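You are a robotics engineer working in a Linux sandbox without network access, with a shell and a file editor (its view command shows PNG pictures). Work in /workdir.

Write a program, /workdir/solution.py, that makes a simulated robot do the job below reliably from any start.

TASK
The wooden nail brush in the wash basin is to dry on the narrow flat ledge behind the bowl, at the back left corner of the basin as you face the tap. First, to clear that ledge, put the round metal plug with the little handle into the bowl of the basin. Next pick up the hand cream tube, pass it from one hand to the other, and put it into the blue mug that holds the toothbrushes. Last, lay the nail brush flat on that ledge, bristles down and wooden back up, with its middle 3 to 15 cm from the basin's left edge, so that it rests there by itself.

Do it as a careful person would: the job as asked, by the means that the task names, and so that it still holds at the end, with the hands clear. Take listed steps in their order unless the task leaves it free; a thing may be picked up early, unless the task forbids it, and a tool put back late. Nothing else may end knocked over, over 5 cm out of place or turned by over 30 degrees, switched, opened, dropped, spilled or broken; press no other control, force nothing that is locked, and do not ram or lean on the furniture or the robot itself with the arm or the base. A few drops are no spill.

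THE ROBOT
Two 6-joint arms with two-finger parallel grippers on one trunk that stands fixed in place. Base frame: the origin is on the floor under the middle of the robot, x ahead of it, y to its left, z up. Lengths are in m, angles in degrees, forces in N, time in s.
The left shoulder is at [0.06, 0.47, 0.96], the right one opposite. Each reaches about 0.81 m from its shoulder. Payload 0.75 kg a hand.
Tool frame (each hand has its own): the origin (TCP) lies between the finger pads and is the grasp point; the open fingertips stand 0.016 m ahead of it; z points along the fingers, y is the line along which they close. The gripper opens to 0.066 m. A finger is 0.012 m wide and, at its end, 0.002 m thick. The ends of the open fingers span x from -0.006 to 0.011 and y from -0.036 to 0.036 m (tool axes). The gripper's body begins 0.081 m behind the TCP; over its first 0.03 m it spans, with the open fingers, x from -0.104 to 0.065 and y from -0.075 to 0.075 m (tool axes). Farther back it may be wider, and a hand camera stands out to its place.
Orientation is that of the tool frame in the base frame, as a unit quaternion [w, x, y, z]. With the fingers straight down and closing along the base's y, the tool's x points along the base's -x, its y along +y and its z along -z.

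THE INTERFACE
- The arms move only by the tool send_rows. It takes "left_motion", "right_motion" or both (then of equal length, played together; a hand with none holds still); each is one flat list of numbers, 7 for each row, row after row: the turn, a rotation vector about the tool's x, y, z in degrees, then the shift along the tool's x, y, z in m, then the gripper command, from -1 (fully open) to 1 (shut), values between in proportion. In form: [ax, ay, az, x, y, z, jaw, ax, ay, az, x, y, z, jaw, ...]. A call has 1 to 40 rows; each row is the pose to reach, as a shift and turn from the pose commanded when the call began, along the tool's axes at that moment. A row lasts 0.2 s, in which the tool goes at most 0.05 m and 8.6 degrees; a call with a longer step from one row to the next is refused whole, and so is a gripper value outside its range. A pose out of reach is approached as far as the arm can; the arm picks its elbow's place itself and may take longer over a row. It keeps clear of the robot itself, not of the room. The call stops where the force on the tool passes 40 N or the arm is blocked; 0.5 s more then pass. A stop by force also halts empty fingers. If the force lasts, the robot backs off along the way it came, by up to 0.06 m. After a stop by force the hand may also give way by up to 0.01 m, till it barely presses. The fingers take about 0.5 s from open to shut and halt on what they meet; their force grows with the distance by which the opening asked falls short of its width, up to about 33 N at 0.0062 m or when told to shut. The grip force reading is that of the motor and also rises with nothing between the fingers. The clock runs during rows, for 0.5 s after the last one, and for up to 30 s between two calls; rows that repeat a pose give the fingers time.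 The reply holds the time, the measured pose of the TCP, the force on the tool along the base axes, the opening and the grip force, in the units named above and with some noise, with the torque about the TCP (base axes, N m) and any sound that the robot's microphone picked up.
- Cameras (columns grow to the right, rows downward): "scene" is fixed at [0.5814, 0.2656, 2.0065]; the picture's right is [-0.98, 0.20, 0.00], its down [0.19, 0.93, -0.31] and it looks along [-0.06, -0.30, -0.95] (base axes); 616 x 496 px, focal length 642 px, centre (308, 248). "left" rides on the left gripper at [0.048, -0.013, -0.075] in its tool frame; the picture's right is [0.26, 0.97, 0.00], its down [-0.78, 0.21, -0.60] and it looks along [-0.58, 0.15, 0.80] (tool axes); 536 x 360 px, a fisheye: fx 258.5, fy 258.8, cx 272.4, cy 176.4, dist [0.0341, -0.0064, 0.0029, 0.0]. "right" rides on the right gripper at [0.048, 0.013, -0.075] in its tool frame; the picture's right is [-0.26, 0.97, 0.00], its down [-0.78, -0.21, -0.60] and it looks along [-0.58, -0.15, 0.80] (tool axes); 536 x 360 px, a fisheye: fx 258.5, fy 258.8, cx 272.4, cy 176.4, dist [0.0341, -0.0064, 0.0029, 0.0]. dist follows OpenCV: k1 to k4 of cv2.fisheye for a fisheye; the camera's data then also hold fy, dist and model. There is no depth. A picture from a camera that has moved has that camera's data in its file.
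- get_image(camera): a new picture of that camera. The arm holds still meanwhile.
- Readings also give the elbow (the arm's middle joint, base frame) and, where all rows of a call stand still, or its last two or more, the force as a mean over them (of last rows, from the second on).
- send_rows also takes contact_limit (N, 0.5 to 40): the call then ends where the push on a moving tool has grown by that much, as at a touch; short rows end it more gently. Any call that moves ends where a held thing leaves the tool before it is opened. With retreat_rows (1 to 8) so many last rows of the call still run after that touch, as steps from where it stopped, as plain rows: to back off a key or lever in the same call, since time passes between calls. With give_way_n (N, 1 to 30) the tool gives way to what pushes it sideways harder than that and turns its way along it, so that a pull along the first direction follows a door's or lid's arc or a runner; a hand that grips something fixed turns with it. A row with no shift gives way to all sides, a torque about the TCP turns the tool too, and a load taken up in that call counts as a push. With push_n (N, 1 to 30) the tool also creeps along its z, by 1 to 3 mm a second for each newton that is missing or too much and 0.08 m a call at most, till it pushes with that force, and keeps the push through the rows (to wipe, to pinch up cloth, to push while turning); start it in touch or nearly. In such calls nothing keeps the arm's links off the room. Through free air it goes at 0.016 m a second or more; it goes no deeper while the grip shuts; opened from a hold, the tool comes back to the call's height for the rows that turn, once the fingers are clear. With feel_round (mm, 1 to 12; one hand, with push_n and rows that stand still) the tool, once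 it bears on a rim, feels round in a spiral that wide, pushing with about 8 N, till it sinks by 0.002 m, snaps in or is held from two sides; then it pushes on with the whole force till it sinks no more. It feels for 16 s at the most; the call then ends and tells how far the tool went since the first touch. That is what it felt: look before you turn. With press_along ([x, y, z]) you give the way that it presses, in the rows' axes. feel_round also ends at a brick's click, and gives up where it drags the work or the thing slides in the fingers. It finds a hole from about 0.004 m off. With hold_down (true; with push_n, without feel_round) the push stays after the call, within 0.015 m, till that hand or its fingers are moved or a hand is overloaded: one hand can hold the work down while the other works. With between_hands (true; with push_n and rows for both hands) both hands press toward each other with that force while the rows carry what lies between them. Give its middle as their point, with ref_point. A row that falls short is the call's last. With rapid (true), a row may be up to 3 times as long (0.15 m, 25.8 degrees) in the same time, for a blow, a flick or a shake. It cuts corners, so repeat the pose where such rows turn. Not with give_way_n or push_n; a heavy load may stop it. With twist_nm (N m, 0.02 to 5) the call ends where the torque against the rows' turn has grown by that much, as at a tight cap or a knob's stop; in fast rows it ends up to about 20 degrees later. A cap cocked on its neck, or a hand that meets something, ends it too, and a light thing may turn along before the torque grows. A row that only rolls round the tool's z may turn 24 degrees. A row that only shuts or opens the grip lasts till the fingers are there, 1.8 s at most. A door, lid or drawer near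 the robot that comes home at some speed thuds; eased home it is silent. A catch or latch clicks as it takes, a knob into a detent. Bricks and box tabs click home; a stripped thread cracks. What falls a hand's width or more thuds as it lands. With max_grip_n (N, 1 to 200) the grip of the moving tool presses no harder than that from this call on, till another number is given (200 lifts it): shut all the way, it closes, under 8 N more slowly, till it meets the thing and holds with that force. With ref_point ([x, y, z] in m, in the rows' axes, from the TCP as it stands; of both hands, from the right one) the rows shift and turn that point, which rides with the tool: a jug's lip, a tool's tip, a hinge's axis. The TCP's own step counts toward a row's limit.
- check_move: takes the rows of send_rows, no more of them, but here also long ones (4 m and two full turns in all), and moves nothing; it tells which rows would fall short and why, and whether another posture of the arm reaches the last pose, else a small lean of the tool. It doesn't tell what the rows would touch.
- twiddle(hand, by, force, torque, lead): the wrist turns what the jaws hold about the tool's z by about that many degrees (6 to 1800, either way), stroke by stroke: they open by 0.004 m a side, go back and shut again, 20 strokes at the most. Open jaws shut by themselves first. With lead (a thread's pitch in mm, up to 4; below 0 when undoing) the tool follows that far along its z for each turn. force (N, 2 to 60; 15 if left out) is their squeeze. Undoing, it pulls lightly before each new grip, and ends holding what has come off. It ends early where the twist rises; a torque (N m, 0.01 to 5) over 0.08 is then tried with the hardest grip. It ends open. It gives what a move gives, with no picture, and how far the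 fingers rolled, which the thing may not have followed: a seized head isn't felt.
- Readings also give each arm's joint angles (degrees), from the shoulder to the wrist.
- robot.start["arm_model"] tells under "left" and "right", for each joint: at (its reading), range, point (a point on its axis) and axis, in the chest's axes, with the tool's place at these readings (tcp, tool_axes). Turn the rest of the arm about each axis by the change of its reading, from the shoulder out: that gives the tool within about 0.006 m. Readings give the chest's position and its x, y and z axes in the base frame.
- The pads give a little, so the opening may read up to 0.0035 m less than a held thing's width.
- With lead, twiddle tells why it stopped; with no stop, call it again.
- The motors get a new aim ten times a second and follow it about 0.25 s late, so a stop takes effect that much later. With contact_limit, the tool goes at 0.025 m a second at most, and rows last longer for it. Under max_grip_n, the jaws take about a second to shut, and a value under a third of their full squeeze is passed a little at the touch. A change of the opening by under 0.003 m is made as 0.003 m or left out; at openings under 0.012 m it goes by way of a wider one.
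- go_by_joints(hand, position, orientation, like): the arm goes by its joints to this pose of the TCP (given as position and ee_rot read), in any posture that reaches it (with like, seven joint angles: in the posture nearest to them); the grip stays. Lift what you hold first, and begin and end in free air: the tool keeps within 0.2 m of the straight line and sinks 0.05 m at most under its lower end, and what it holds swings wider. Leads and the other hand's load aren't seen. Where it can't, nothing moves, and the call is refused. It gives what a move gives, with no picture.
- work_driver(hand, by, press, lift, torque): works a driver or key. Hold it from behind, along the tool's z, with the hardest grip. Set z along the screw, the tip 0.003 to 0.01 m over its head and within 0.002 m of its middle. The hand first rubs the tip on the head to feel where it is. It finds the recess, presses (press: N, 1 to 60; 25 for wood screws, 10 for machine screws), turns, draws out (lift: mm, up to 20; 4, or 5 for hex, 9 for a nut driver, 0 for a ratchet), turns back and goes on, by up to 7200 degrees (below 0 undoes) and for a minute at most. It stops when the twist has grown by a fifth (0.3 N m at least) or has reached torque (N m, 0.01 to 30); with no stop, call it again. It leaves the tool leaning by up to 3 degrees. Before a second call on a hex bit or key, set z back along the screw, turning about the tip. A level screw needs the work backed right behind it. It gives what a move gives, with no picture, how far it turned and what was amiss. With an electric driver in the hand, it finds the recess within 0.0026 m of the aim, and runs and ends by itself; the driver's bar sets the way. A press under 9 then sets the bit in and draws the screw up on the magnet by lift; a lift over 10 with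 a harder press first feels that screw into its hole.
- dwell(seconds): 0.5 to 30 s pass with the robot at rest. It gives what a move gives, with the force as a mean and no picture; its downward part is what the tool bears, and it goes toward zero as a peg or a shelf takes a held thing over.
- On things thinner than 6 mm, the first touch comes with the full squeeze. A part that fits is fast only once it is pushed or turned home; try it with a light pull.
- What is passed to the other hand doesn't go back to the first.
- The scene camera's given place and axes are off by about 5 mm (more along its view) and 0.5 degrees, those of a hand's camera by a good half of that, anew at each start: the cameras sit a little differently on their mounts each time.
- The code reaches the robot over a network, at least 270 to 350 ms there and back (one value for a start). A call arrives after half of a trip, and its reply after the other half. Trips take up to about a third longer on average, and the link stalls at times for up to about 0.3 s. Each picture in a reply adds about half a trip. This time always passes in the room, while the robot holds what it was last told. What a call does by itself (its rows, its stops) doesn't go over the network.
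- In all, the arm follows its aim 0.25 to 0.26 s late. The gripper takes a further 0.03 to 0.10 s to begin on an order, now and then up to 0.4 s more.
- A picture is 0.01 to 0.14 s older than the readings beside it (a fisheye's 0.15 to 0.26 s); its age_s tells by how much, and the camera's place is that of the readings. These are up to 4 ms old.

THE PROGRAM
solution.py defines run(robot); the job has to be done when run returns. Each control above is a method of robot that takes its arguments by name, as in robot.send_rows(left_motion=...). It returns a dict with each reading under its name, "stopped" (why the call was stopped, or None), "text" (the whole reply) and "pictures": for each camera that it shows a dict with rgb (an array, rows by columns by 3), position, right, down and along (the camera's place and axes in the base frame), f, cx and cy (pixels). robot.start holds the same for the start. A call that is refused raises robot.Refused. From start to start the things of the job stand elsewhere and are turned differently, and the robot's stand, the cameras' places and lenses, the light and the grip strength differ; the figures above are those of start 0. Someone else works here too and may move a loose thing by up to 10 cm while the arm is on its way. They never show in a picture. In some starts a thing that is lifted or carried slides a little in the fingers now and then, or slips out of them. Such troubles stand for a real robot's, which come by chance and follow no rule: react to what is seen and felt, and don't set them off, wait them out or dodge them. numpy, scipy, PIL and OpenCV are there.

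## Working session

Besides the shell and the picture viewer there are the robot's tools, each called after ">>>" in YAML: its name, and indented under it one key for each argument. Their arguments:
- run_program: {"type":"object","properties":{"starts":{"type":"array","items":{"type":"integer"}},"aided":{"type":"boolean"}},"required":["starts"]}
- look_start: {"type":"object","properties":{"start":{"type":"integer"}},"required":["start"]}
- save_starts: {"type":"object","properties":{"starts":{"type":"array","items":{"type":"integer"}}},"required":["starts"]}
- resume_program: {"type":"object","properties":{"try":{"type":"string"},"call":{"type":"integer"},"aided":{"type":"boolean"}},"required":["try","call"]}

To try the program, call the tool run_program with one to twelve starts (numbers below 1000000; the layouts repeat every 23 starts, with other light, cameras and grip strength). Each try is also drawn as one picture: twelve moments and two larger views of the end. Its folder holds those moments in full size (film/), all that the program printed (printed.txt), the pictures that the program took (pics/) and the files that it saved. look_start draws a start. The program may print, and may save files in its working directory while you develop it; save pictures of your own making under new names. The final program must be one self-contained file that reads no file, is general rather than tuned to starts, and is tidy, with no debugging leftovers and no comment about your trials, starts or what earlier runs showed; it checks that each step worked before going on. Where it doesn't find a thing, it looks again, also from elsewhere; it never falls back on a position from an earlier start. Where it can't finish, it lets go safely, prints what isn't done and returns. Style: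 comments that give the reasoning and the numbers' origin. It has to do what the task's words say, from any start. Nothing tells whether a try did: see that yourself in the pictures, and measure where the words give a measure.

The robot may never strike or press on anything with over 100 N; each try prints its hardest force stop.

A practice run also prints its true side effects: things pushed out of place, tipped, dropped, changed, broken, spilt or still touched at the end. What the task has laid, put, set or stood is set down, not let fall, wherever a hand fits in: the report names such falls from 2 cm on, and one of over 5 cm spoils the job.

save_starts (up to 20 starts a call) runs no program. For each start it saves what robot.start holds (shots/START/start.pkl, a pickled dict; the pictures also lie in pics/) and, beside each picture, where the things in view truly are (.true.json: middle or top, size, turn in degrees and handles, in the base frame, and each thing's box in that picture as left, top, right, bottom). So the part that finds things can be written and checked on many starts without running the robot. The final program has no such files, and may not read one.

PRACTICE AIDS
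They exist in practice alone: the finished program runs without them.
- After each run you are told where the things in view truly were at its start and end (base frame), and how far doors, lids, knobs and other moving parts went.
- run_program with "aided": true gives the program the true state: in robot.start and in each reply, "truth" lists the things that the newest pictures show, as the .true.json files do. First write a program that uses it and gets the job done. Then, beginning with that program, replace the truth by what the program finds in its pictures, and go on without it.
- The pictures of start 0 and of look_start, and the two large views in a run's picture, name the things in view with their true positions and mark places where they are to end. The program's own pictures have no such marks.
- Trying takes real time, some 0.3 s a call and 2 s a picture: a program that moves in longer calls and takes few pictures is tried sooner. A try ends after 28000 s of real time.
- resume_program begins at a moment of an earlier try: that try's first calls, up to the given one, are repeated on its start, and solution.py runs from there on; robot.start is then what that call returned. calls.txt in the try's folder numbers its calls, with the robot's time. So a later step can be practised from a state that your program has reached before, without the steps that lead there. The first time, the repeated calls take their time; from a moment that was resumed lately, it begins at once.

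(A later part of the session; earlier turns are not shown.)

View /tmp/m0.png

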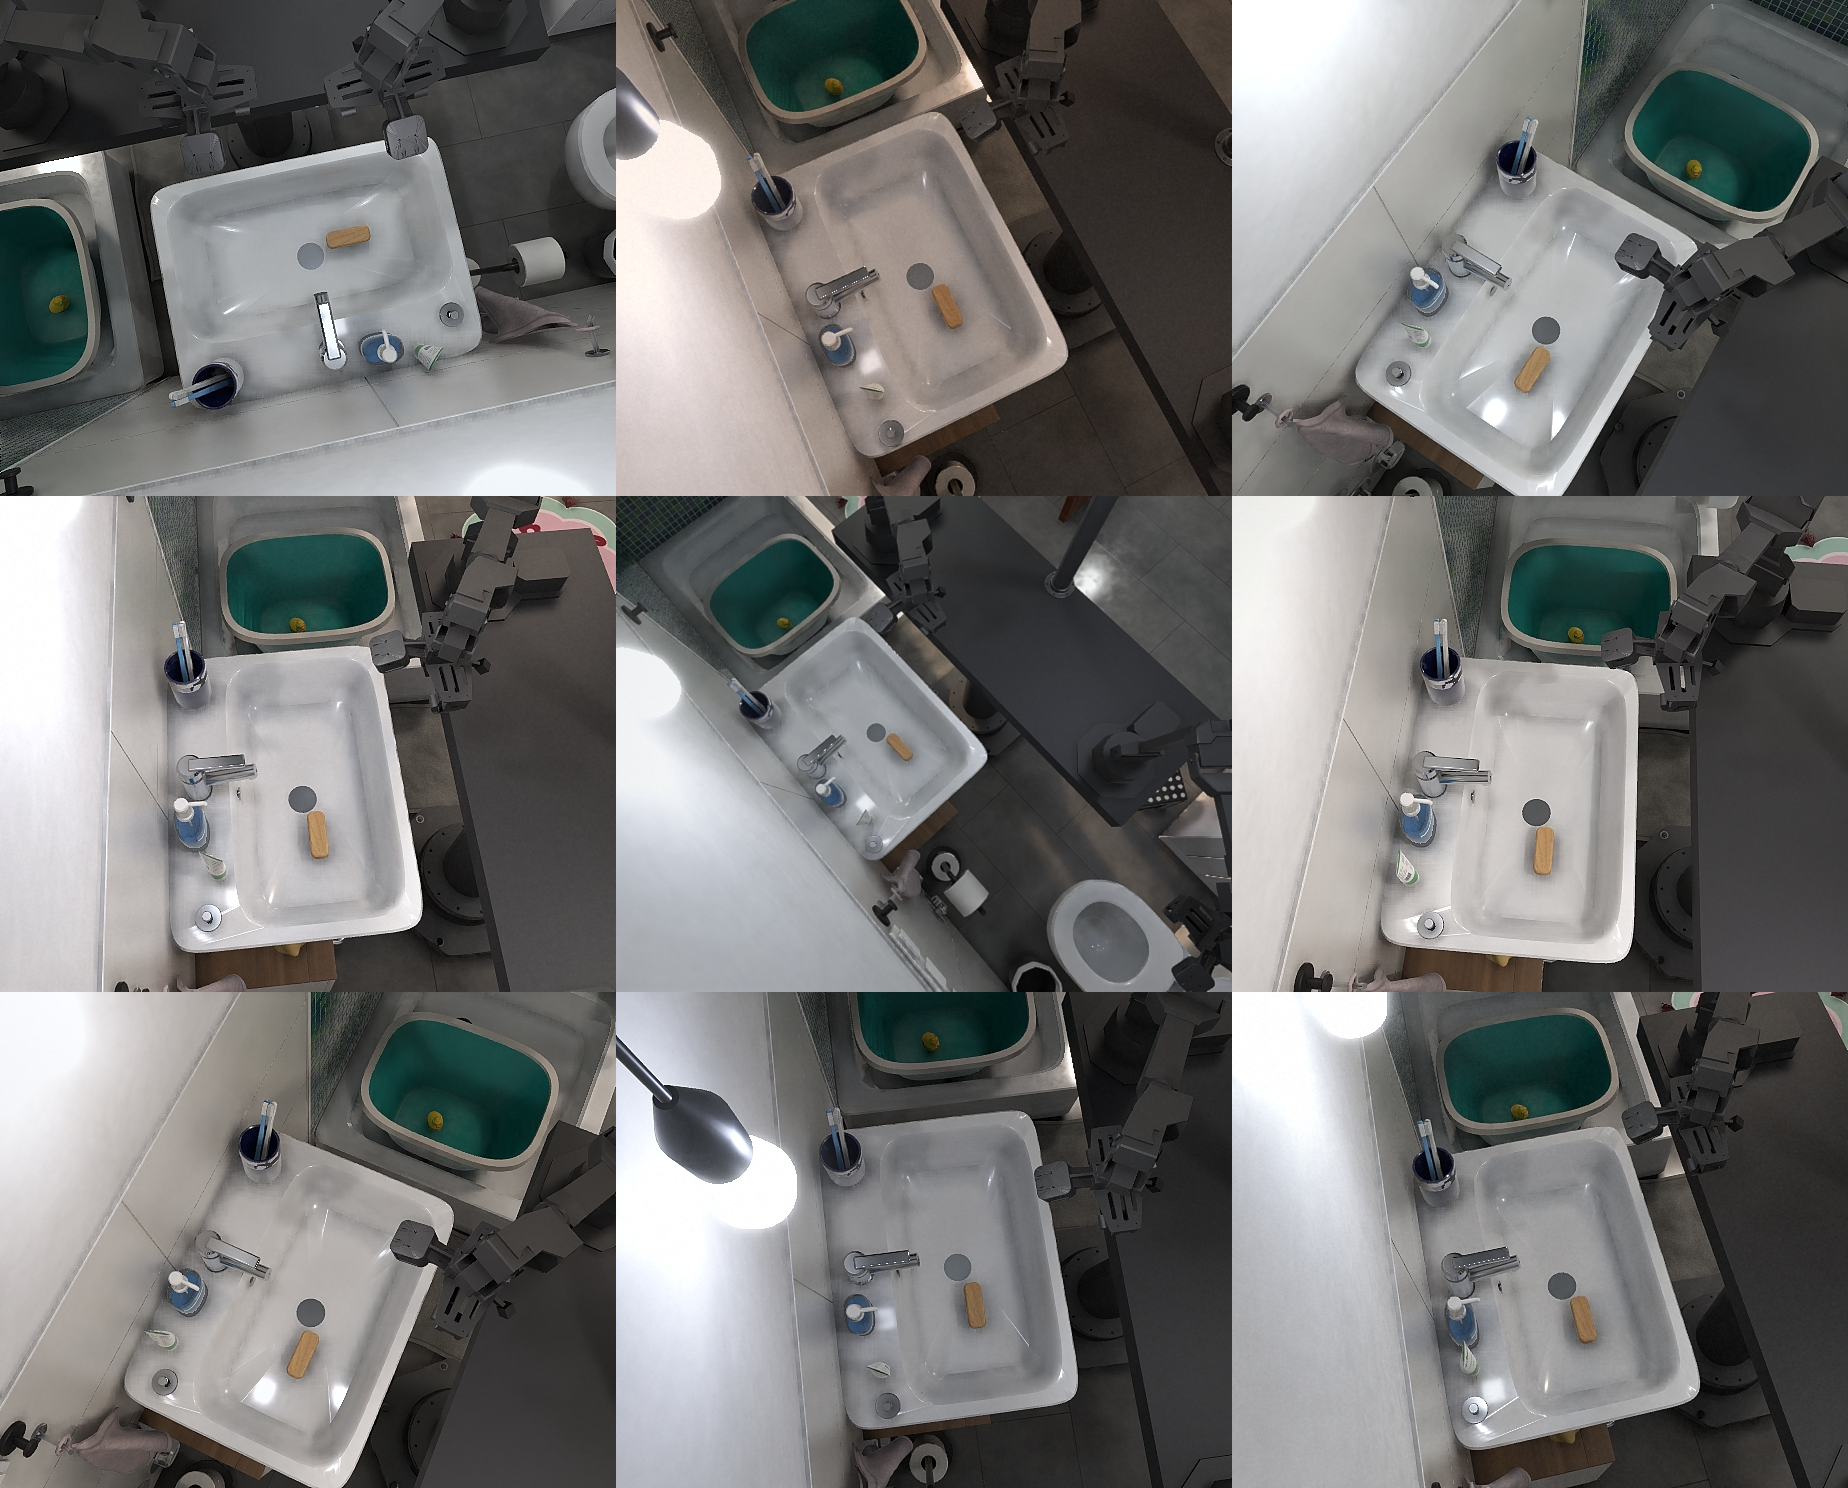

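View /tmp/m1.png

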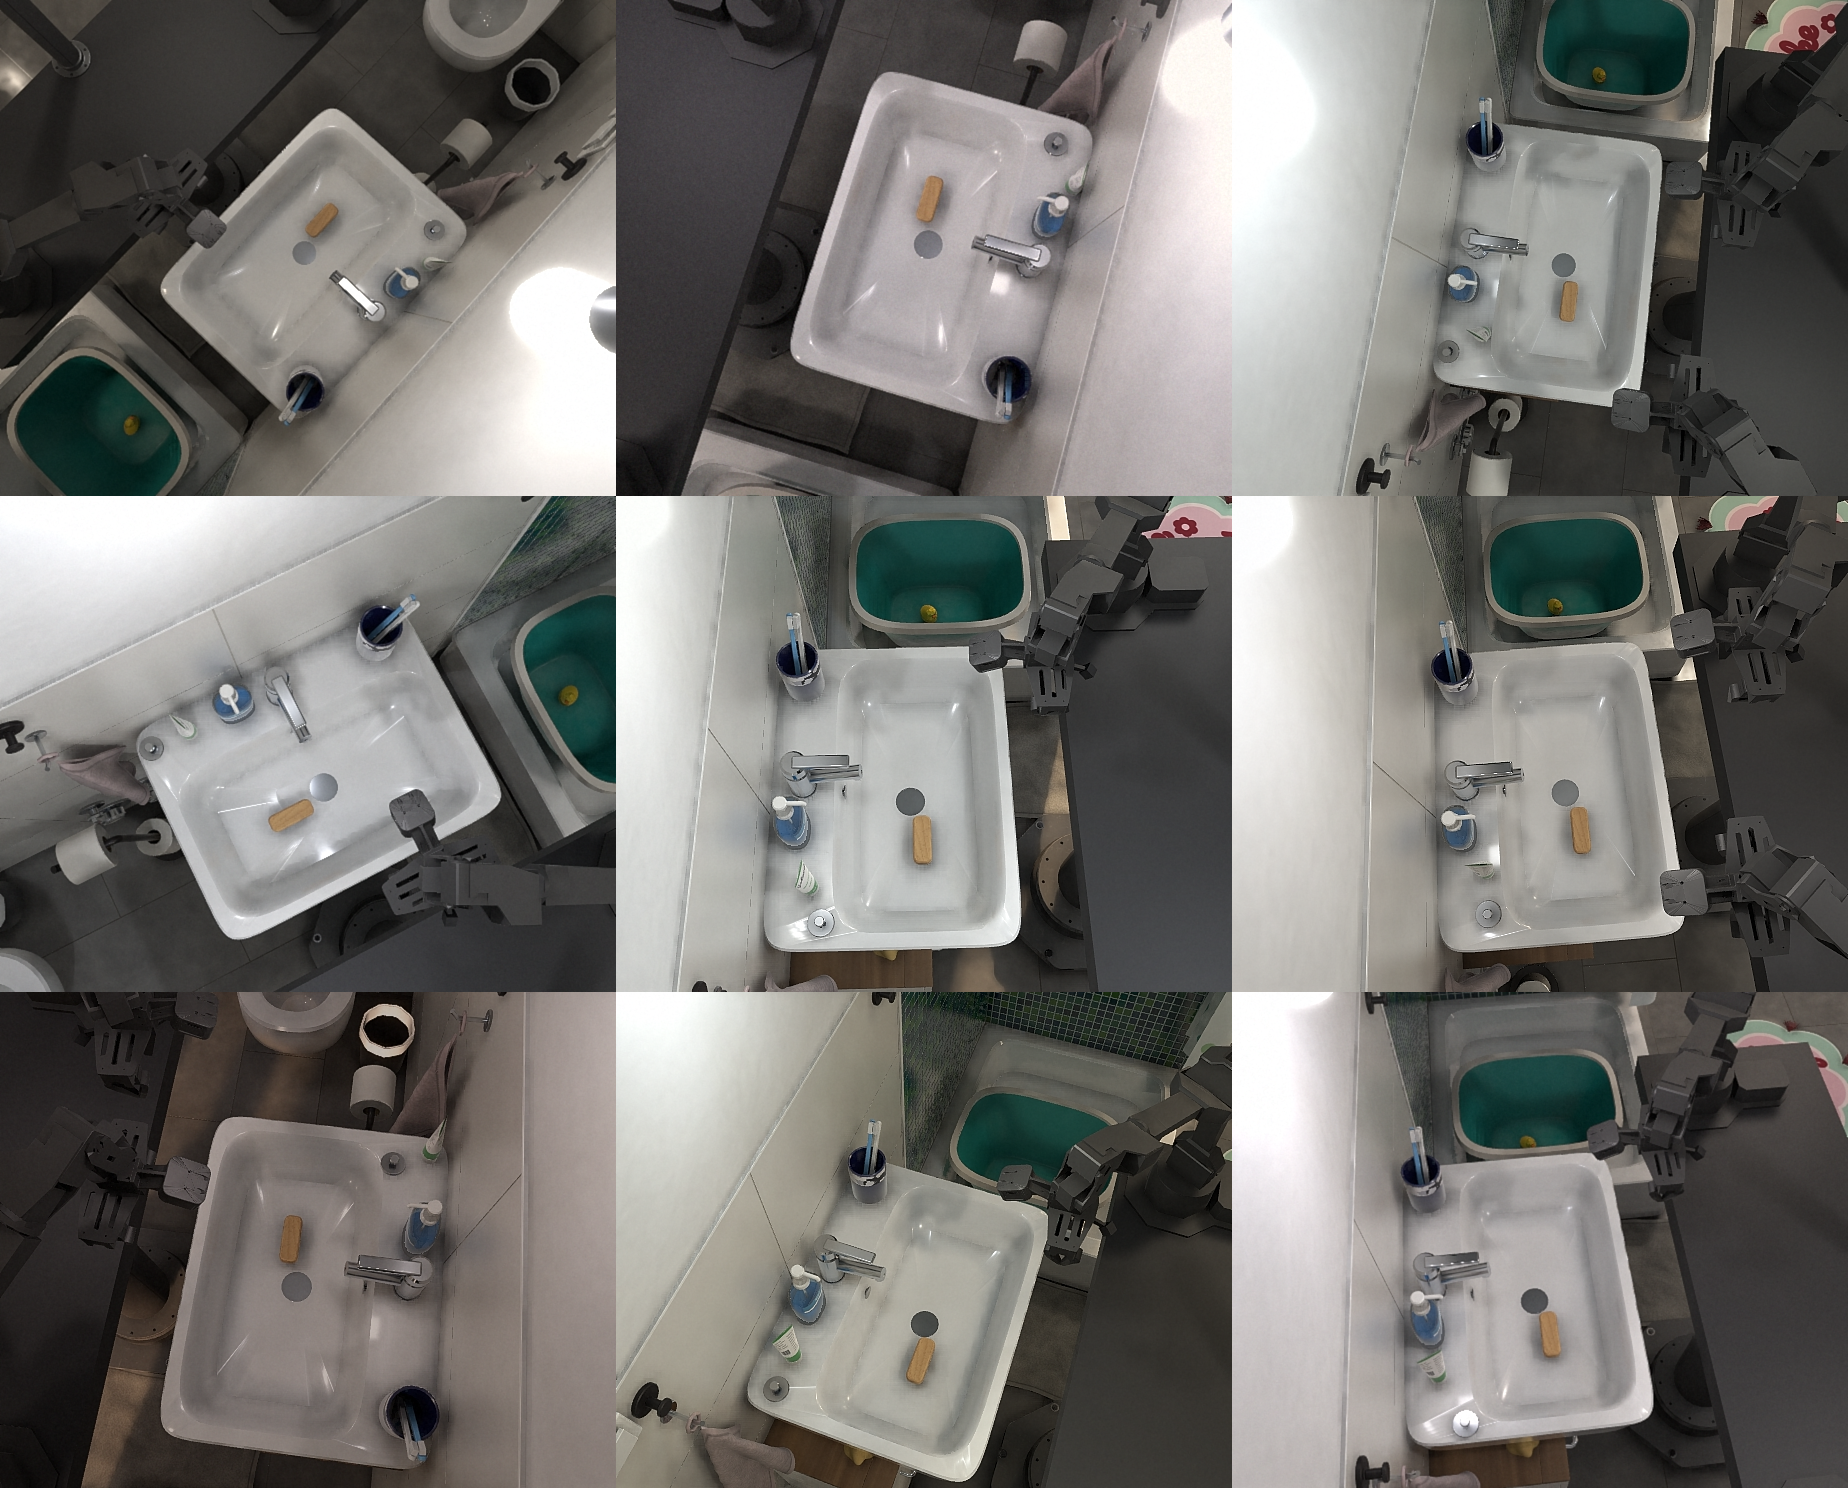

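>>> save_starts:
  starts: [20,21,22,23,24,25,26,27,28,29,30,31,32,33,34,35,36,37,38,39]

```text
shots/20: start.pkl, pics/000_scene.true.json, pics/000_right.true.json, pics/000_left.true.json
shots/21: start.pkl, pics/000_scene.true.json, pics/000_right.true.json, pics/000_left.true.json
shots/22: start.pkl, pics/000_scene.true.json, pics/000_right.true.json, pics/000_left.true.json
shots/23: start.pkl, pics/000_scene.true.json, pics/000_right.true.json, pics/000_left.true.json
shots/24: start.pkl, pics/000_scene.true.json, pics/000_right.true.json, pics/000_left.true.json
shots/25: start.pkl, pics/000_scene.true.json, pics/000_right.true.json, pics/000_left.true.json
shots/26: start.pkl, pics/000_scene.true.json, pics/000_right.true.json, pics/000_left.true.json
shots/27: start.pkl, pics/000_scene.true.json, pics/000_right.true.json, pics/000_left.true.json
shots/28: start.pkl, pics/000_scene.true.json, pics/000_right.true.json, pics/000_left.true.json
shots/29: start.pkl, pics/000_scene.true.json, pics/000_right.true.json, pics/000_left.true.json
shots/30: start.pkl, pics/000_scene.true.json, pics/000_right.true.json, pics/000_left.true.json
shots/31: start.pkl, pics/000_scene.true.json, pics/000_right.true.json, pics/000_left.true.json
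shots/32: start.pkl, pics/000_scene.true.json, pics/000_right.true.json, pics/000_left.true.json
shots/33: start.pkl, pics/000_scene.true.json, pics/000_right.true.json, pics/000_left.true.json
shots/34: start.pkl, pics/000_scene.true.json, pics/000_right.true.json, pics/000_left.true.json
shots/35: start.pkl, pics/000_scene.true.json, pics/000_right.true.json, pics/000_left.true.json
shots/36: start.pkl, pics/000_scene.true.json, pics/000_right.true.json, pics/000_left.true.json
shots/37: start.pkl, pics/000_scene.true.json, pics/000_right.true.json, pics/000_left.true.json
shots/38: start.pkl, pics/000_scene.true.json, pics/000_right.true.json, pics/000_left.true.json
shots/39: start.pkl, pics/000_scene.true.json, pics/000_right.true.json, pics/000_left.true.json
```

```bash
cd /workdir; python3 -c "
import json,pickle
for s in range(40):
    t=json.load(open(f'shots/{s}/pics/000_scene.true.json'))
    d=pickle.load(open(f'shots/{s}/start.pkl','rb'))
    p=d['pictures']['scene']
    T={th['name']:th for th in t['things']}
    by=T['wash basin']['top'][1]
    f=lambda n:(T[n]['centre'][0],round(T[n]['centre'][1]-by,3),T[n]['yaw']) if n in T else None
    print(s,'by',by,'plug',f('plug'),'tube',f('cream tube'),'mug',f('toothbrush mug'),'brush',f('nail brush'),'L',d['left_position'][1],'R',d['right_position'][1],p['position'].round(2),p['f'])
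"
python3 -c "
import json
from PIL import Image
W=Image.new('RGB',(1600,1200))
for i,s in enumerate([4,6,14,17,18,9,1,3,7,16,13,8]):
    t=json.load(open(f'/workdir/shots/{s}/pics/000_scene.true.json'))
    T={th['name']:th for th in t['things']}
    a=T['plug']['box'];b=T['cream tube']['box']
    cx=(a[0]+a[2]+b[0]+b[2])/4;cy=(a[1]+a[3]+b[1]+b[3])/4
    im=Image.open(f'/workdir/shots/{s}/pics/000_scene.png').crop((int(cx-50),int(cy-50),int(cx+50),int(cy+50))).resize((400,400),Image.LANCZOS)
    W.paste(im,(400*(i%4),400*(i//4)))
W.save('/tmp/z.png')
"
```

```text
0 by -0.057 plug (0.668, 0.262, 146.0) tube (0.669, 0.178, 107.0) mug (0.686, -0.215, -90.0) brush (0.46, 0.087, -90.0) L 0.7318 R -0.1197 [0.58 0.27 2.01] 642.0
1 by 0.043 plug (0.66, 0.244, 96.0) tube (0.717, 0.169, 136.0) mug (0.686, -0.215, -90.0) brush (0.46, 0.087, -90.0) L 0.1724 R -0.0623 [0.56 0.02 1.82] 506.7
2 by -0.057 plug (0.665, 0.269, 49.0) tube (0.66, 0.19, -36.0) mug (0.686, -0.215, -90.0) brush (0.46, 0.087, -90.0) L 0.7325 R -0.1182 [0.6  0.21 2.01] 616.2
3 by -0.007 plug (0.659, 0.238, 13.0) tube (0.656, 0.163, 16.0) mug (0.686, -0.215, -90.0) brush (0.46, 0.087, -90.0) L 0.7487 R -0.0536 [0.33 0.25 1.99] 625.0
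4 by -0.057 plug (0.672, 0.243, 132.0) tube (0.649, 0.165, -28.0) mug (0.686, -0.215, -90.0) brush (0.46, 0.087, -90.0) L 0.6606 R -0.0839 [0.52 0.39 1.96] 636.8
5 by -0.057 plug (0.694, 0.257, -179.0) tube (0.663, 0.196, 18.0) mug (0.686, -0.215, -90.0) brush (0.46, 0.087, -90.0) L 0.7323 R -0.091 [0.57 0.29 2.01] 435.8
6 by -0.007 plug (0.647, 0.261, 165.0) tube (0.695, 0.182, 94.0) mug (0.686, -0.215, -90.0) brush (0.46, 0.087, -90.0) L 0.7515 R -0.09 [0.44 0.43 1.99] 647.4
7 by -0.057 plug (0.663, 0.246, 98.0) tube (0.687, 0.178, 16.0) mug (0.686, -0.215, -90.0) brush (0.46, 0.087, -90.0) L 0.7305 R -0.0935 [0.38 0.17 2.01] 646.9
8 by -0.057 plug (0.658, 0.259, -178.0) tube (0.661, 0.191, 153.0) mug (0.686, -0.215, -90.0) brush (0.46, 0.087, -90.0) L 0.7325 R -0.0741 [0.59 0.11 2.  ] 611.4
9 by -0.057 plug (0.696, 0.231, 55.0) tube (0.69, 0.159, -100.0) mug (0.686, -0.215, -90.0) brush (0.46, 0.087, -90.0) L 0.7282 R -0.0859 [0.62 0.4  1.99] 660.2
10 by 0.043 plug (0.669, 0.235, 162.0) tube (0.709, 0.165, -141.0) mug (0.686, -0.215, -90.0) brush (0.46, 0.087, -90.0) L 0.7663 R -0.0533 [ 0.54 -0.01  1.94] 499.8
11 by 0.143 plug (0.669, 0.241, 67.0) tube (0.719, 0.164, 89.0) mug (0.686, -0.215, -90.0) brush (0.46, 0.087, -90.0) L 0.79 R -0.4698 [ 0.54 -0.06  2.09] 681.4
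12 by -0.057 plug (0.708, 0.232, 108.0) tube (0.638, 0.184, 158.0) mug (0.686, -0.215, -90.0) brush (0.46, 0.087, -90.0) L 0.179 R -0.128 [0.52 0.07 1.82] 457.8
13 by -0.007 plug (0.694, 0.269, 5.0) tube (0.689, 0.189, 22.0) mug (0.686, -0.215, -90.0) brush (0.46, 0.087, -90.0) L 0.7522 R -0.0592 [0.43 0.07 1.99] 613.6
14 by -0.057 plug (0.639, 0.253, 92.0) tube (0.66, 0.192, -100.0) mug (0.686, -0.215, -90.0) brush (0.46, 0.087, -90.0) L 0.7316 R -0.0951 [0.46 0.37 2.  ] 670.9
15 by -0.057 plug (0.648, 0.237, 12.0) tube (0.648, 0.16, -1.0) mug (0.686, -0.215, -90.0) brush (0.46, 0.087, -90.0) L 0.1732 R -0.1197 [0.55 0.19 1.8 ] 516.3
16 by -0.057 plug (0.636, 0.232, 90.0) tube (0.702, 0.256, 75.0) mug (0.686, -0.215, -90.0) brush (0.46, 0.087, -90.0) L 0.116 R -0.0721 [ 0.53 -0.3   1.79] 564.7
17 by -0.057 plug (0.682, 0.255, -90.0) tube (0.677, 0.189, 67.0) mug (0.686, -0.215, -90.0) brush (0.46, 0.087, -90.0) L 0.6623 R -0.1018 [0.32 0.42 1.95] 624.5
18 by -0.057 plug (0.633, 0.268, 111.0) tube (0.677, 0.177, 24.0) mug (0.686, -0.215, -90.0) brush (0.46, 0.087, -90.0) L 0.7321 R -0.0798 [0.53 0.48 1.98] 646.7
19 by -0.057 plug (0.639, 0.246, 97.0) tube (0.709, 0.188, -18.0) mug (0.686, -0.215, -90.0) brush (0.46, 0.087, -90.0) L 0.1732 R -0.1034 [ 0.3  -0.07  1.81] 517.9
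20 by 0.043 plug (0.678, 0.266, 142.0) tube (0.708, 0.172, 178.0) mug (0.686, -0.215, -90.0) brush (0.46, 0.087, -90.0) L 0.2809 R -0.0723 [ 0.39 -0.19  1.79] 531.8
21 by -0.057 plug (0.698, 0.257, -26.0) tube (0.661, 0.166, 60.0) mug (0.686, -0.215, -90.0) brush (0.46, 0.087, -90.0) L 0.6607 R -0.1277 [0.53 0.1  1.98] 595.1
22 by -0.057 plug (0.673, 0.257, -81.0) tube (0.654, 0.193, 18.0) mug (0.686, -0.215, -90.0) brush (0.46, 0.087, -90.0) L 0.7324 R -0.0833 [0.59 0.19 2.01] 634.4
23 by -0.057 plug (0.668, 0.262, 146.0) tube (0.669, 0.178, 107.0) mug (0.686, -0.215, -90.0) brush (0.46, 0.087, -90.0) L 0.7316 R -0.1254 [0.19 0.07 1.96] 638.9
24 by 0.043 plug (0.66, 0.244, 96.0) tube (0.717, 0.169, 136.0) mug (0.686, -0.215, -90.0) brush (0.46, 0.087, -90.0) L 0.2104 R -0.0566 [0.51 0.11 1.82] 467.7
25 by -0.057 plug (0.665, 0.269, 49.0) tube (0.66, 0.19, -36.0) mug (0.686, -0.215, -90.0) brush (0.46, 0.087, -90.0) L 0.7325 R -0.1084 [0.34 0.19 2.01] 630.8
26 by -0.007 plug (0.659, 0.238, 13.0) tube (0.656, 0.163, 16.0) mug (0.686, -0.215, -90.0) brush (0.46, 0.087, -90.0) L 0.1995 R -0.0978 [0.54 0.32 1.77] 502.9
27 by -0.057 plug (0.672, 0.243, 132.0) tube (0.649, 0.165, -28.0) mug (0.686, -0.215, -90.0) brush (0.46, 0.087, -90.0) L 0.7293 R -0.0743 [0.29 0.07 1.99] 625.1
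28 by -0.057 plug (0.694, 0.257, -179.0) tube (0.663, 0.196, 18.0) mug (0.686, -0.215, -90.0) brush (0.46, 0.087, -90.0) L 0.7324 R -0.0734 [0.61 0.28 2.01] 398.4
29 by -0.007 plug (0.647, 0.261, 165.0) tube (0.695, 0.182, 94.0) mug (0.686, -0.215, -90.0) brush (0.46, 0.087, -90.0) L 0.7515 R -0.1027 [ 0.23 -0.01  1.95] 629.8
30 by -0.057 plug (0.663, 0.246, 98.0) tube (0.687, 0.178, 16.0) mug (0.686, -0.215, -90.0) brush (0.46, 0.087, -90.0) L 0.7303 R -0.1173 [0.54 0.62 1.93] 680.0
31 by -0.057 plug (0.658, 0.259, -178.0) tube (0.661, 0.191, 153.0) mug (0.686, -0.215, -90.0) brush (0.46, 0.087, -90.0) L 0.663 R -0.0734 [0.1  0.1  1.91] 641.7
32 by -0.057 plug (0.696, 0.231, 55.0) tube (0.69, 0.159, -100.0) mug (0.686, -0.215, -90.0) brush (0.46, 0.087, -90.0) L 0.7281 R -0.084 [ 0.35 -0.04  1.98] 602.8
33 by 0.043 plug (0.669, 0.235, 162.0) tube (0.709, 0.165, -141.0) mug (0.686, -0.215, -90.0) brush (0.46, 0.087, -90.0) L 0.2461 R -0.0615 [ 0.44 -0.01  1.82] 427.3
34 by 0.143 plug (0.669, 0.241, 67.0) tube (0.719, 0.164, 89.0) mug (0.686, -0.215, -90.0) brush (0.46, 0.087, -90.0) L 0.7926 R -0.4696 [0.42 0.01 2.1 ] 677.9
35 by -0.057 plug (0.708, 0.232, 108.0) tube (0.638, 0.184, 158.0) mug (0.686, -0.215, -90.0) brush (0.46, 0.087, -90.0) L 0.7294 R -0.1057 [0.   0.37 2.27] 681.4
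36 by -0.007 plug (0.694, 0.269, 5.0) tube (0.689, 0.189, 22.0) mug (0.686, -0.215, -90.0) brush (0.46, 0.087, -90.0) L 0.752 R -0.0655 [0.41 0.57 1.95] 653.6
37 by -0.057 plug (0.639, 0.253, 92.0) tube (0.66, 0.192, -100.0) mug (0.686, -0.215, -90.0) brush (0.46, 0.087, -90.0) L 0.7318 R -0.1249 [ 0.49 -0.17  1.94] 349.0
38 by -0.057 plug (0.648, 0.237, 12.0) tube (0.648, 0.16, -1.0) mug (0.686, -0.215, -90.0) brush (0.46, 0.087, -90.0) L 0.66 R -0.1221 [0.54 0.36 1.97] 451.1
39 by -0.057 plug (0.636, 0.232, 90.0) tube (0.702, 0.256, 75.0) mug (0.686, -0.215, -90.0) brush (0.46, 0.087, -90.0) L 0.1596 R -0.1117 [ 0.62 -0.13  1.82] 477.9
```

View /tmp/z.png

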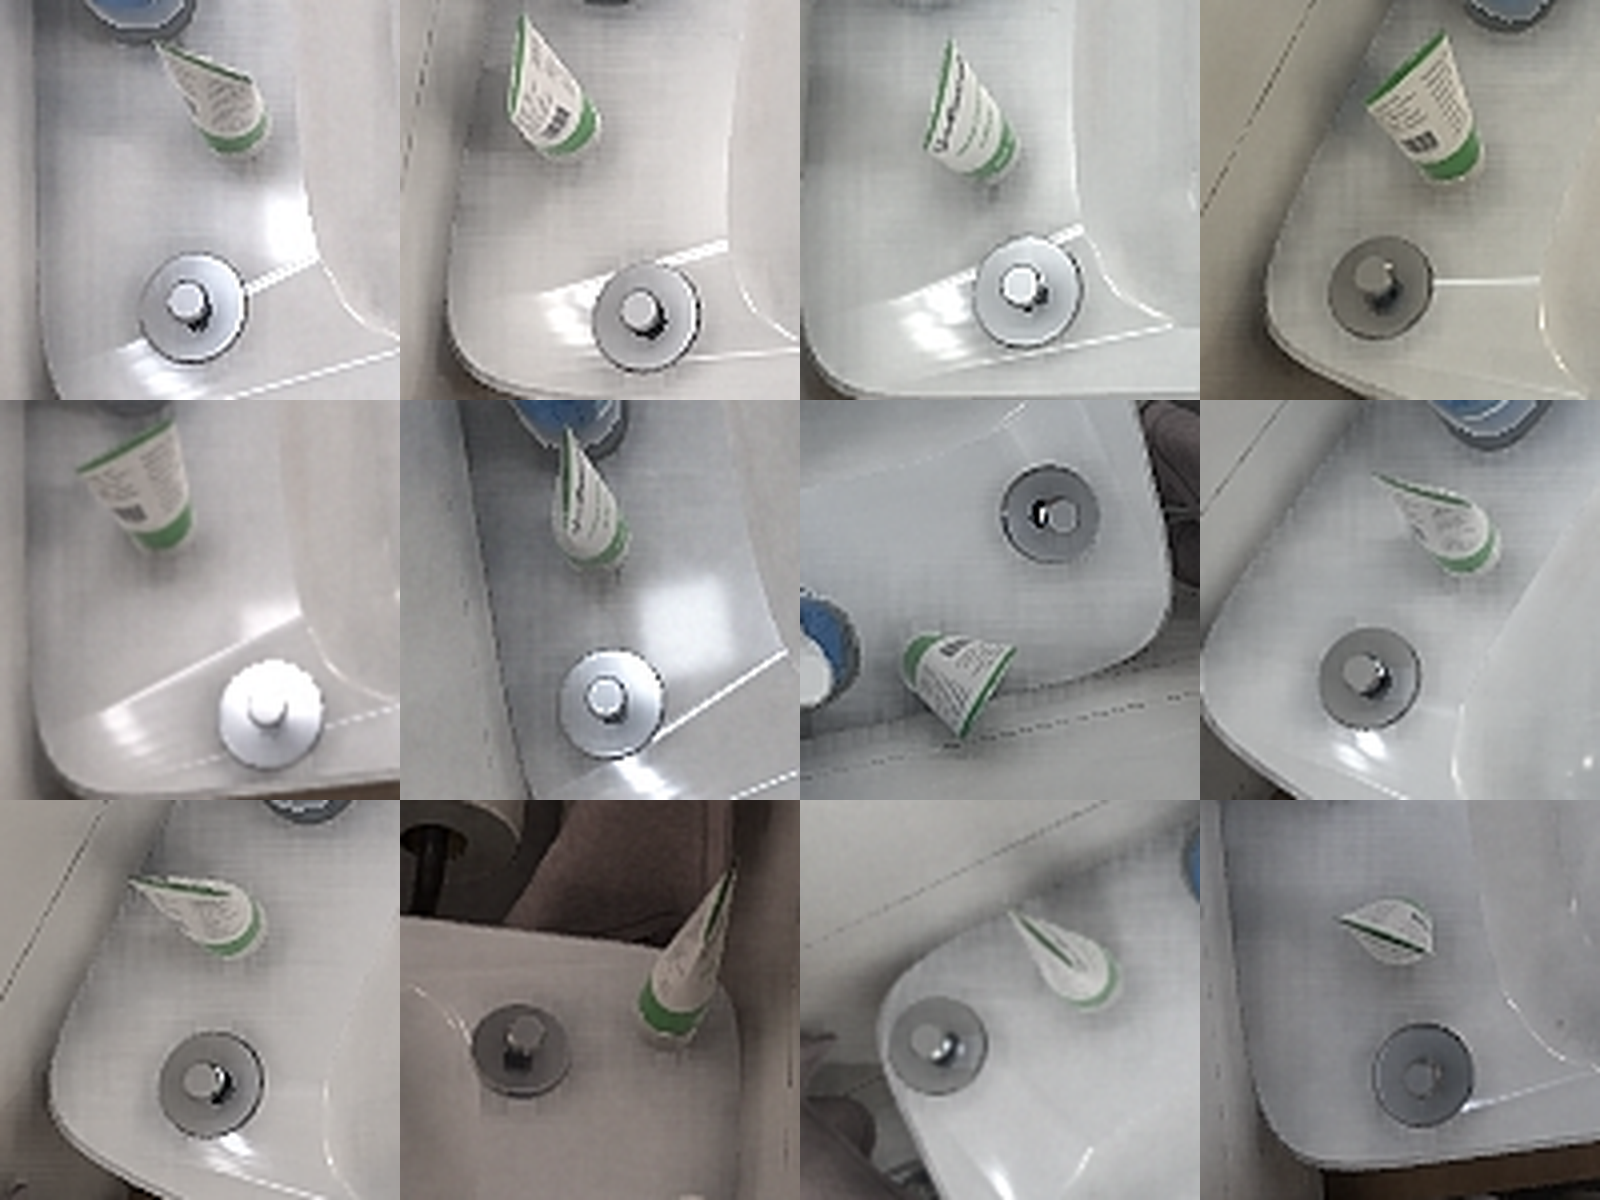

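```bash
mkdir -p /workdir/dev; cd /workdir/dev
cat > explib.py <<'EOF'
import math, pickle, time
import numpy as np
import cv2
from scipy.spatial.transform import Rotation as Rot

def quat_R(q):
    return Rot.from_quat([q[1], q[2], q[3], q[0]]).as_matrix()

def tool_R(heading, pitch):
    h, p = np.radians([heading, pitch])
    z = np.array([np.sin(p)*np.cos(h), np.sin(p)*np.sin(h), -np.cos(p)])
    y = np.array([-np.sin(h), np.cos(h), 0.0])
    return np.column_stack([np.cross(y, z), y, z])

class Bot:
    def __init__(s, robot):
        s.r = robot; s.last = robot.start; s.jaw = {'left': -1.0, 'right': -1.0}; s.log = [('start', robot.start)]
    def pose(s, h):
        return np.array(s.last[h+'_position']), quat_R(s.last[h+'_ee_rot'])
    def call(s, name, tag=None, **k):
        r = getattr(s.r, name)(**k)
        if 'left_position' in r: s.last = r
        s.log.append((tag or name, r))
        return r
    def rows(s, h, p, R, n, jaw=None):
        p0, R0 = s.pose(h)
        d = R0.T @ (np.array(p) - p0); w = Rot.from_matrix(R0.T @ R).as_rotvec(degrees=True)
        j = s.jaw[h] if jaw is None else jaw
        out = []
        for i in range(1, n+1):
            out += list(w*i/n) + list(d*i/n) + [j]
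        s.jaw[h] = j
        return [float(v) for v in out]
    def nrows(s, h, p, R, step):
        p0, R0 = s.pose(h)
        return int(max(1, np.ceil(np.linalg.norm(np.array(p)-p0)/step), np.ceil(np.degrees(Rot.from_matrix(R0.T@R).magnitude())/6)))
    def move(s, h, p, R, step=0.03, jaw=None, tag=None, **k):
        n = min(40, s.nrows(h, p, R, step))
        r = s.call('send_rows', tag, **{h+'_motion': s.rows(h, p, R, n, jaw)}, **k)
        p1, R1 = s.pose(h)
        print(tag, h, 'err', ((p1-p)*1000).round(1), 'rot', Rot.from_matrix(R1@R.T).as_rotvec(degrees=True).round(1), 'F', r[h+'_contact_force'], 'w', r[h+'_grip_width'], r[h+'_grip_force'], r['stopped'], 't', r['time_s'])
        return r
    def grip(s, h, jaw, **k):
        s.jaw[h] = jaw
        r = s.call('send_rows', 'grip', **{h+'_motion': [0,0,0,0,0,0,jaw]*3}, **k)
        print('grip', h, r[h+'_grip_width'], r[h+'_grip_force'], r[h+'_position'], r[h+'_contact_force'])
        return r
    def look(s, cam, tag=None):
        return s.call('get_image', tag or 'img_'+cam, camera=cam)
    def save(s):
        pickle.dump(s.log, open('log.pkl', 'wb'))

def truth(r):
    t = r.get('truth')
    if isinstance(t, dict): t = t.get('things', t)
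    return {x['name']: x for x in t}
EOF
cat > e1.py <<'EOF'
def run(robot):
    b = Bot(robot)
    try:
        print(type(robot.start.get('truth')), str(robot.start.get('truth'))[:300])
        r = b.call('send_rows', left_motion=[0,0,0,0,0,0,-1]*2)
        print(r['text']); print(list(r.keys()), list(r['pictures']))
        by = -0.057
        plug = np.array([0.668, 0.205, 0.832])
        R = tool_R(-25, 45)
        b.move('left', plug - 0.2*R[:,2], R, tag='far')
        b.move('left', plug - 0.2*R[:,2], R, tag='far2')
        r = b.look('left'); print(r['text']); print(list(r.keys()))
        b.look('scene'); b.look('right')
        for d in (0.12, 0.07, 0.035):
            b.move('left', plug - d*R[:,2], R, step=0.02, tag=f'd{d}')
            b.move('left', plug - d*R[:,2], R, step=0.02, tag=f'd{d}')
            b.look('left')
        b.look('scene')
        b.move('left', plug - 0.2*R[:,2], R, tag='far')
        # hands facing each other
        RL = tool_R(-70, 60); RR = tool_R(70, 60)
        b.move('right', [0.38, -0.15, 1.05], RR, tag='r')
        b.move('left', [0.38, 0.10, 1.05], RL, tag='l')
        b.look('left'); b.look('right'); b.look('scene')
        b.move('left', [0.38, 0.10, 1.05], tool_R(0, 90), tag='l')
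        b.look('right'); b.look('scene')
        b.move('left', [0.38, 0.35, 1.05], tool_R(0, 45), tag='l')
        mug = np.array([0.686, -0.272, 0.917])
        R = tool_R(10, 60)
        b.move('right', mug + [0,0,0.03] - 0.15*R[:,2], R, tag='mug')
        b.look('right')
        R = tool_R(10, 45)
        b.move('right', mug + [-0.03,0,0.13], R, tag='mug')
        b.look('right'); b.look('scene')
        R = tool_R(-10, 35)
        b.move('left', np.array([0.46,0.03,0.74]) - 0.2*R[:,2], R, tag='brush')
        b.look('left')
        b.move('left', np.array([0.46,0.03,0.74]) - 0.1*R[:,2]+[0,0,0.02], R, tag='brush')
        b.look('left'); b.look('scene')
        print(b.call('check_move', left_motion=[0,0,0,0,0,0.5,-1])['text'])
    finally:
        b.save()
EOF
cat explib.py e1.py > ../solution.py
```

```text
(no output)
```

>>> run_program:
  starts: [0]
  aided: true

```text
start 0: the program ran to its end; ended at 47 s after 37 calls; force stops 0; side effects: none; picture: runs/003_start0/film.png
truly, at the start (base frame, m): plug middle [0.668, 0.205, 0.824], turned 146.0 degrees; wash basin top [0.467, -0.057, 0.706], turned -90.0 degrees; cream tube middle [0.669, 0.121, 0.874], turned 107.0 degrees; toothbrush mug middle [0.686, -0.272, 0.865], turned -90.0 degrees; nail brush middle [0.46, 0.03, 0.723], turned -90.0 degrees; basin ledge top [0.682, 0.153, 0.812], turned -90.0 degrees; basin tap middle [0.663, -0.057, 0.925], turned to -0.0 degrees (shut 0.0, open 28.0)
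truly, at the end (base frame, m): plug middle [0.669, 0.174, 0.824], turned 152.0 degrees; wash basin top [0.467, -0.057, 0.706], turned -90.0 degrees; cream tube middle [0.669, 0.121, 0.874], turned 107.0 degrees; toothbrush mug middle [0.686, -0.272, 0.865], turned -90.0 degrees; nail brush middle [0.46, 0.03, 0.723], turned -90.0 degrees; basin ledge top [0.682, 0.153, 0.812], turned -90.0 degrees; toothbrush middle [0.68, -0.286, 0.899], turned -90.0 degrees; toothbrush middle [0.692, -0.286, 0.9], turned -90.0 degrees; basin tap middle [0.663, -0.057, 0.925], turned to -0.0 degrees (shut 0.0, open 28.0); soap dispenser middle [0.688, 0.031, 0.879], turned -90.0 degrees; sea breeze hand soap pump middle [0.682, 0.031, 0.974], slid to -0.0 (shut 0.0, open 0.012); hand towel middle [0.695, 0.327, 0.754], its own corners [[0.699, 0.326, 1.007], [0.739, 0.268, 0.745], [0.677, 0.355, 0.55], [0.739, 0.335, 0.66]], 10% lying open
truly, parts that move: basin tap turns from 0 (shut) to 28 (open) degrees: -0 at the start, -0 to -0 on the way, -0 at the end; sea breeze hand soap pump slides from 0 (shut) to 12 (open) mm: -0 at the start, -0 to -0 on the way, -0 at the end; pendant light switch turns from 0 (shut) to 7 (open) degrees: 7 at the start, 7 to 7 on the way, 7 at the end; extractor fan switch turns from 0 (shut) to 7 (open) degrees: -0 at the start, -0 to -0 on the way, -0 at the end
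ints allow a turn about the tool's z of: [130.0, -220.0]
chest position: [0.0, -0.0001, 0.96]
chest axes: [[1.0, 0.0, 0.0], [0.0, 1.0, 0.0], [0.0, 0.0, 1.0]]
['stopped', 'text', 'time_s', 'left_position', 'left_ee_rot', 'left_contact_force', 'left_mean force', 'left_moment', 'left_grip_width', 'left_grip_force', 'left_joint angles', 'left_elbow', 'right_position', 'right_ee_rot', 'right_contact_force', 'right_mean force', 'right_moment', 'right_grip_width', 'right_grip_force', 'right_joint angles', 'right_elbow', "left joints allow a turn about the tool's z of", 'chest position', 'chest axes', 'truth', 'pictures'] []
far left err [-1.5  3.4 -2.7] rot [1.  0.6 0.1] F [-11.5, 4.9, 0.6] w 0.0659 0.1 None t 5.6
far2 left err [ 0.6 -0.3 -0.8] rot [ 0.3 -0.   0.1] F [-9.0, 4.6, 1.1] w 0.0659 0.1 None t 6.7
taken
['stopped', 'text', 'taken', 'truth', 'pictures']
d0.12 left err [-1.8  0.1 -0.8] rot [ 0.1 -0.1 -0.2] F [-12.3, 4.8, 2.9] w 0.0659 0.1 None t 10.1
d0.12 left err [ 1.1 -1.1  1.1] rot [-0.2 -0.4 -0.1] F [-14.2, 4.1, 0.7] w 0.0659 0.1 None t 11.1
d0.07 left err [-0.7  1.5 -0.6] rot [-0.1 -0.   0.1] F [-15.2, 7.0, 1.4] w 0.0659 0.1 None t 13.2
d0.07 left err [ 0.9 -0.2  0.3] rot [ 0.1 -0.1  0. ] F [-15.5, 6.0, 1.9] w 0.0659 0.1 None t 14.2
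d0.035 left err [0.5 0.  0.3] rot [ 0.1 -0.1  0. ] F [-16.5, 7.7, 2.5] w 0.0659 0.0 None t 16.0
d0.035 left err [ 1.  -0.9 -0. ] rot [ 0.1 -0.1  0. ] F [-16.8, 7.6, 3.5] w 0.0659 0.1 None t 17.1
far left err [  3.6  -3.4 -14.3] rot [ 0.2  1.3 -0.1] F [14.2, -5.5, -3.5] w 0.0659 0.1 None t 20.3
r right err [ 0.8 -0.9  8.4] rot [ 0.8 -0.9 -0.2] F [0.0, 3.8, 6.2] w 0.0659 0.0 None t 24.4
l left err [-0.6  2.4 -4.2] rot [ 1.4 -0.2  0.4] F [2.1, -2.6, -7.3] w 0.0659 0.1 None t 27.1
l left err [-0.5 -0.7  2.1] rot [ 14.5  19.8 -52.1] F [10.5, -10.3, -3.7] w 0.0659 0.1 None t 30.7
l left err [  -0.8 -223.5    2.7] rot [ -6.  -19.9 -48.4] F [10.2, -11.3, -1.1] w 0.0659 0.1 None t 33.5
mug right err [-4.1  3.3 -5.5] rot [0.7 0.9 0.3] F [-11.3, -7.2, 0.6] w 0.0659 0.0 None t 36.8
mug right err [1.7 2.6 1.2] rot [-0.4 -0.1 -0.1] F [-23.2, -7.4, -6.8] w 0.0659 0.1 None t 39.1
brush left err [-0.5  0.8  9.9] rot [-0.5 -0.9 -0.2] F [-4.6, 14.5, -1.1] w 0.0659 0.0 None t 43.1
brush left err [-2.8  1.3  1.6] rot [0.1 0.2 0.6] F [-8.3, 11.0, 2.6] w 0.0659 0.1 None t 45.3
left hand would fall short: row 1 (row 1: joint 2 at its end (1 is at the shoulder); short by 0.298 m and 0.0 degrees; no clear posture reaches the last pose from here)
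```

```bash
cd /workdir/runs/003_start0; ls . pics | head -80; cat calls.txt | cut -c1-110 | head -12; head -c 1500 printed.txt | tail -c 1200; cat > /workdir/dev/mont.py <<'EOF'
import sys
from PIL import Image, ImageDraw
def mont(files, out, cols=3, scale=1.0):
    ims=[Image.open(f).convert('RGB') for f in files]
    w=int(max(i.width for i in ims)*scale);h=int(max(i.height for i in ims)*scale)
    rows=(len(ims)+cols-1)//cols
    W=Image.new('RGB',(w*cols,h*rows))
    for k,(i,f) in enumerate(zip(ims,files)):
        i=i.resize((int(i.width*scale),int(i.height*scale)),Image.LANCZOS)
        ImageDraw.Draw(i).text((3,3),'/'.join(f.split('/')[-3:]).replace('pics/',''),fill=(255,255,0))
        W.paste(i,(w*(k%cols),h*(k//cols)))
    W.save(out)
if __name__=='__main__':
    mont(sys.argv[4:],sys.argv[1],int(sys.argv[2]),float(sys.argv[3]))
EOF
python3 /workdir/dev/mont.py /tmp/a.png 3 1 $(ls pics/*left.png pics/*right.png | grep -v 000_)
```

```text
.:
calls.txt
film
film.png
log.pkl
pics
printed.txt
solution.py

pics:
000_left.json
000_left.png
000_right.json
000_right.png
000_scene.json
000_scene.png
005_left.json
005_left.png
006_scene.json
006_scene.png
007_right.json
007_right.png
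010_left.json
010_left.png
014_left.json
014_left.png
017_left.json
017_left.png
018_scene.json
018_scene.png
023_left.json
023_left.png
024_right.json
024_right.png
025_scene.json
025_scene.png
027_right.json
027_right.png
028_scene.json
028_scene.png
032_right.json
032_right.png
034_right.json
034_right.png
035_scene.json
035_scene.png
037_left.json
037_left.png
040_left.json
040_left.png
041_scene.json
041_scene.png
1 1.1 s send_rows
2 5.6 s send_rows
3 6.7 s send_rows
4 7.1 s get_image
5 7.6 s get_image
6 8.2 s get_image
7 10.1 s send_rows
8 11.1 s send_rows
9 11.5 s get_image
10 13.2 s send_rows
11 14.2 s send_rows
12 14.6 s get_image
 'centre': [0.6
time_s: 1.1
left_position: [0.3151, 0.7319, 1.0899]
left_ee_rot: [-0.014, -0.001, 1.0, -0.013]
left_contact_force: [2.6, 3.8, 3.9]
left_mean force: [2.25, 3.4, 3.42]
left_moment: [-0.22, 0.12, -0.07]
left_grip_width: 0.0659
left_grip_force: 0.2
left_joint angles: [-45.7, 3.0, 0.0, 80.7, -0.1, 98.5, -45.6]
left_elbow: [0.1119, 0.524, 1.256]
right_position: [0.2642, -0.1198, 1.1022]
right_ee_rot: [-0.002, 0.0, 1.0, -0.005]
right_contact_force: [-3.2, -4.6, -3.8]
right_mean force: [-2.1, -4.41, -4.51]
right_moment: [0.33, -0.11, 0.06]
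right_grip_width: 0.0659
right_grip_force: 0.1
right_joint angles: [59.8, 10.5, 0.0, 68.4, -0.1, 101.7, 59.8]
right_elbow: [0.1169, -0.3718, 1.244]
left joints allow a turn about the tool's z of: [130.0, -220.0]
chest position: [0.0, -0.0001, 0.96]
chest axes: [[1.0, 0.0, 0.0], [0.0, 1.0, 0.0], [0.0, 0.0, 1.0]]
['stopped', 'text', 'time_s', 'left_position', 'left_ee_rot', 'left_contact_force', 'left_mean force', 'left_moment', 'left_grip_width', 'left_grip_force', 'left_joint angles', 'left_elbow', 'right_position', 'right_ee_rot', 'right_contact_force', 'right_mean force', 'right_moment', 'right_grip_width', 'right_grip_force', 'right_jo
```

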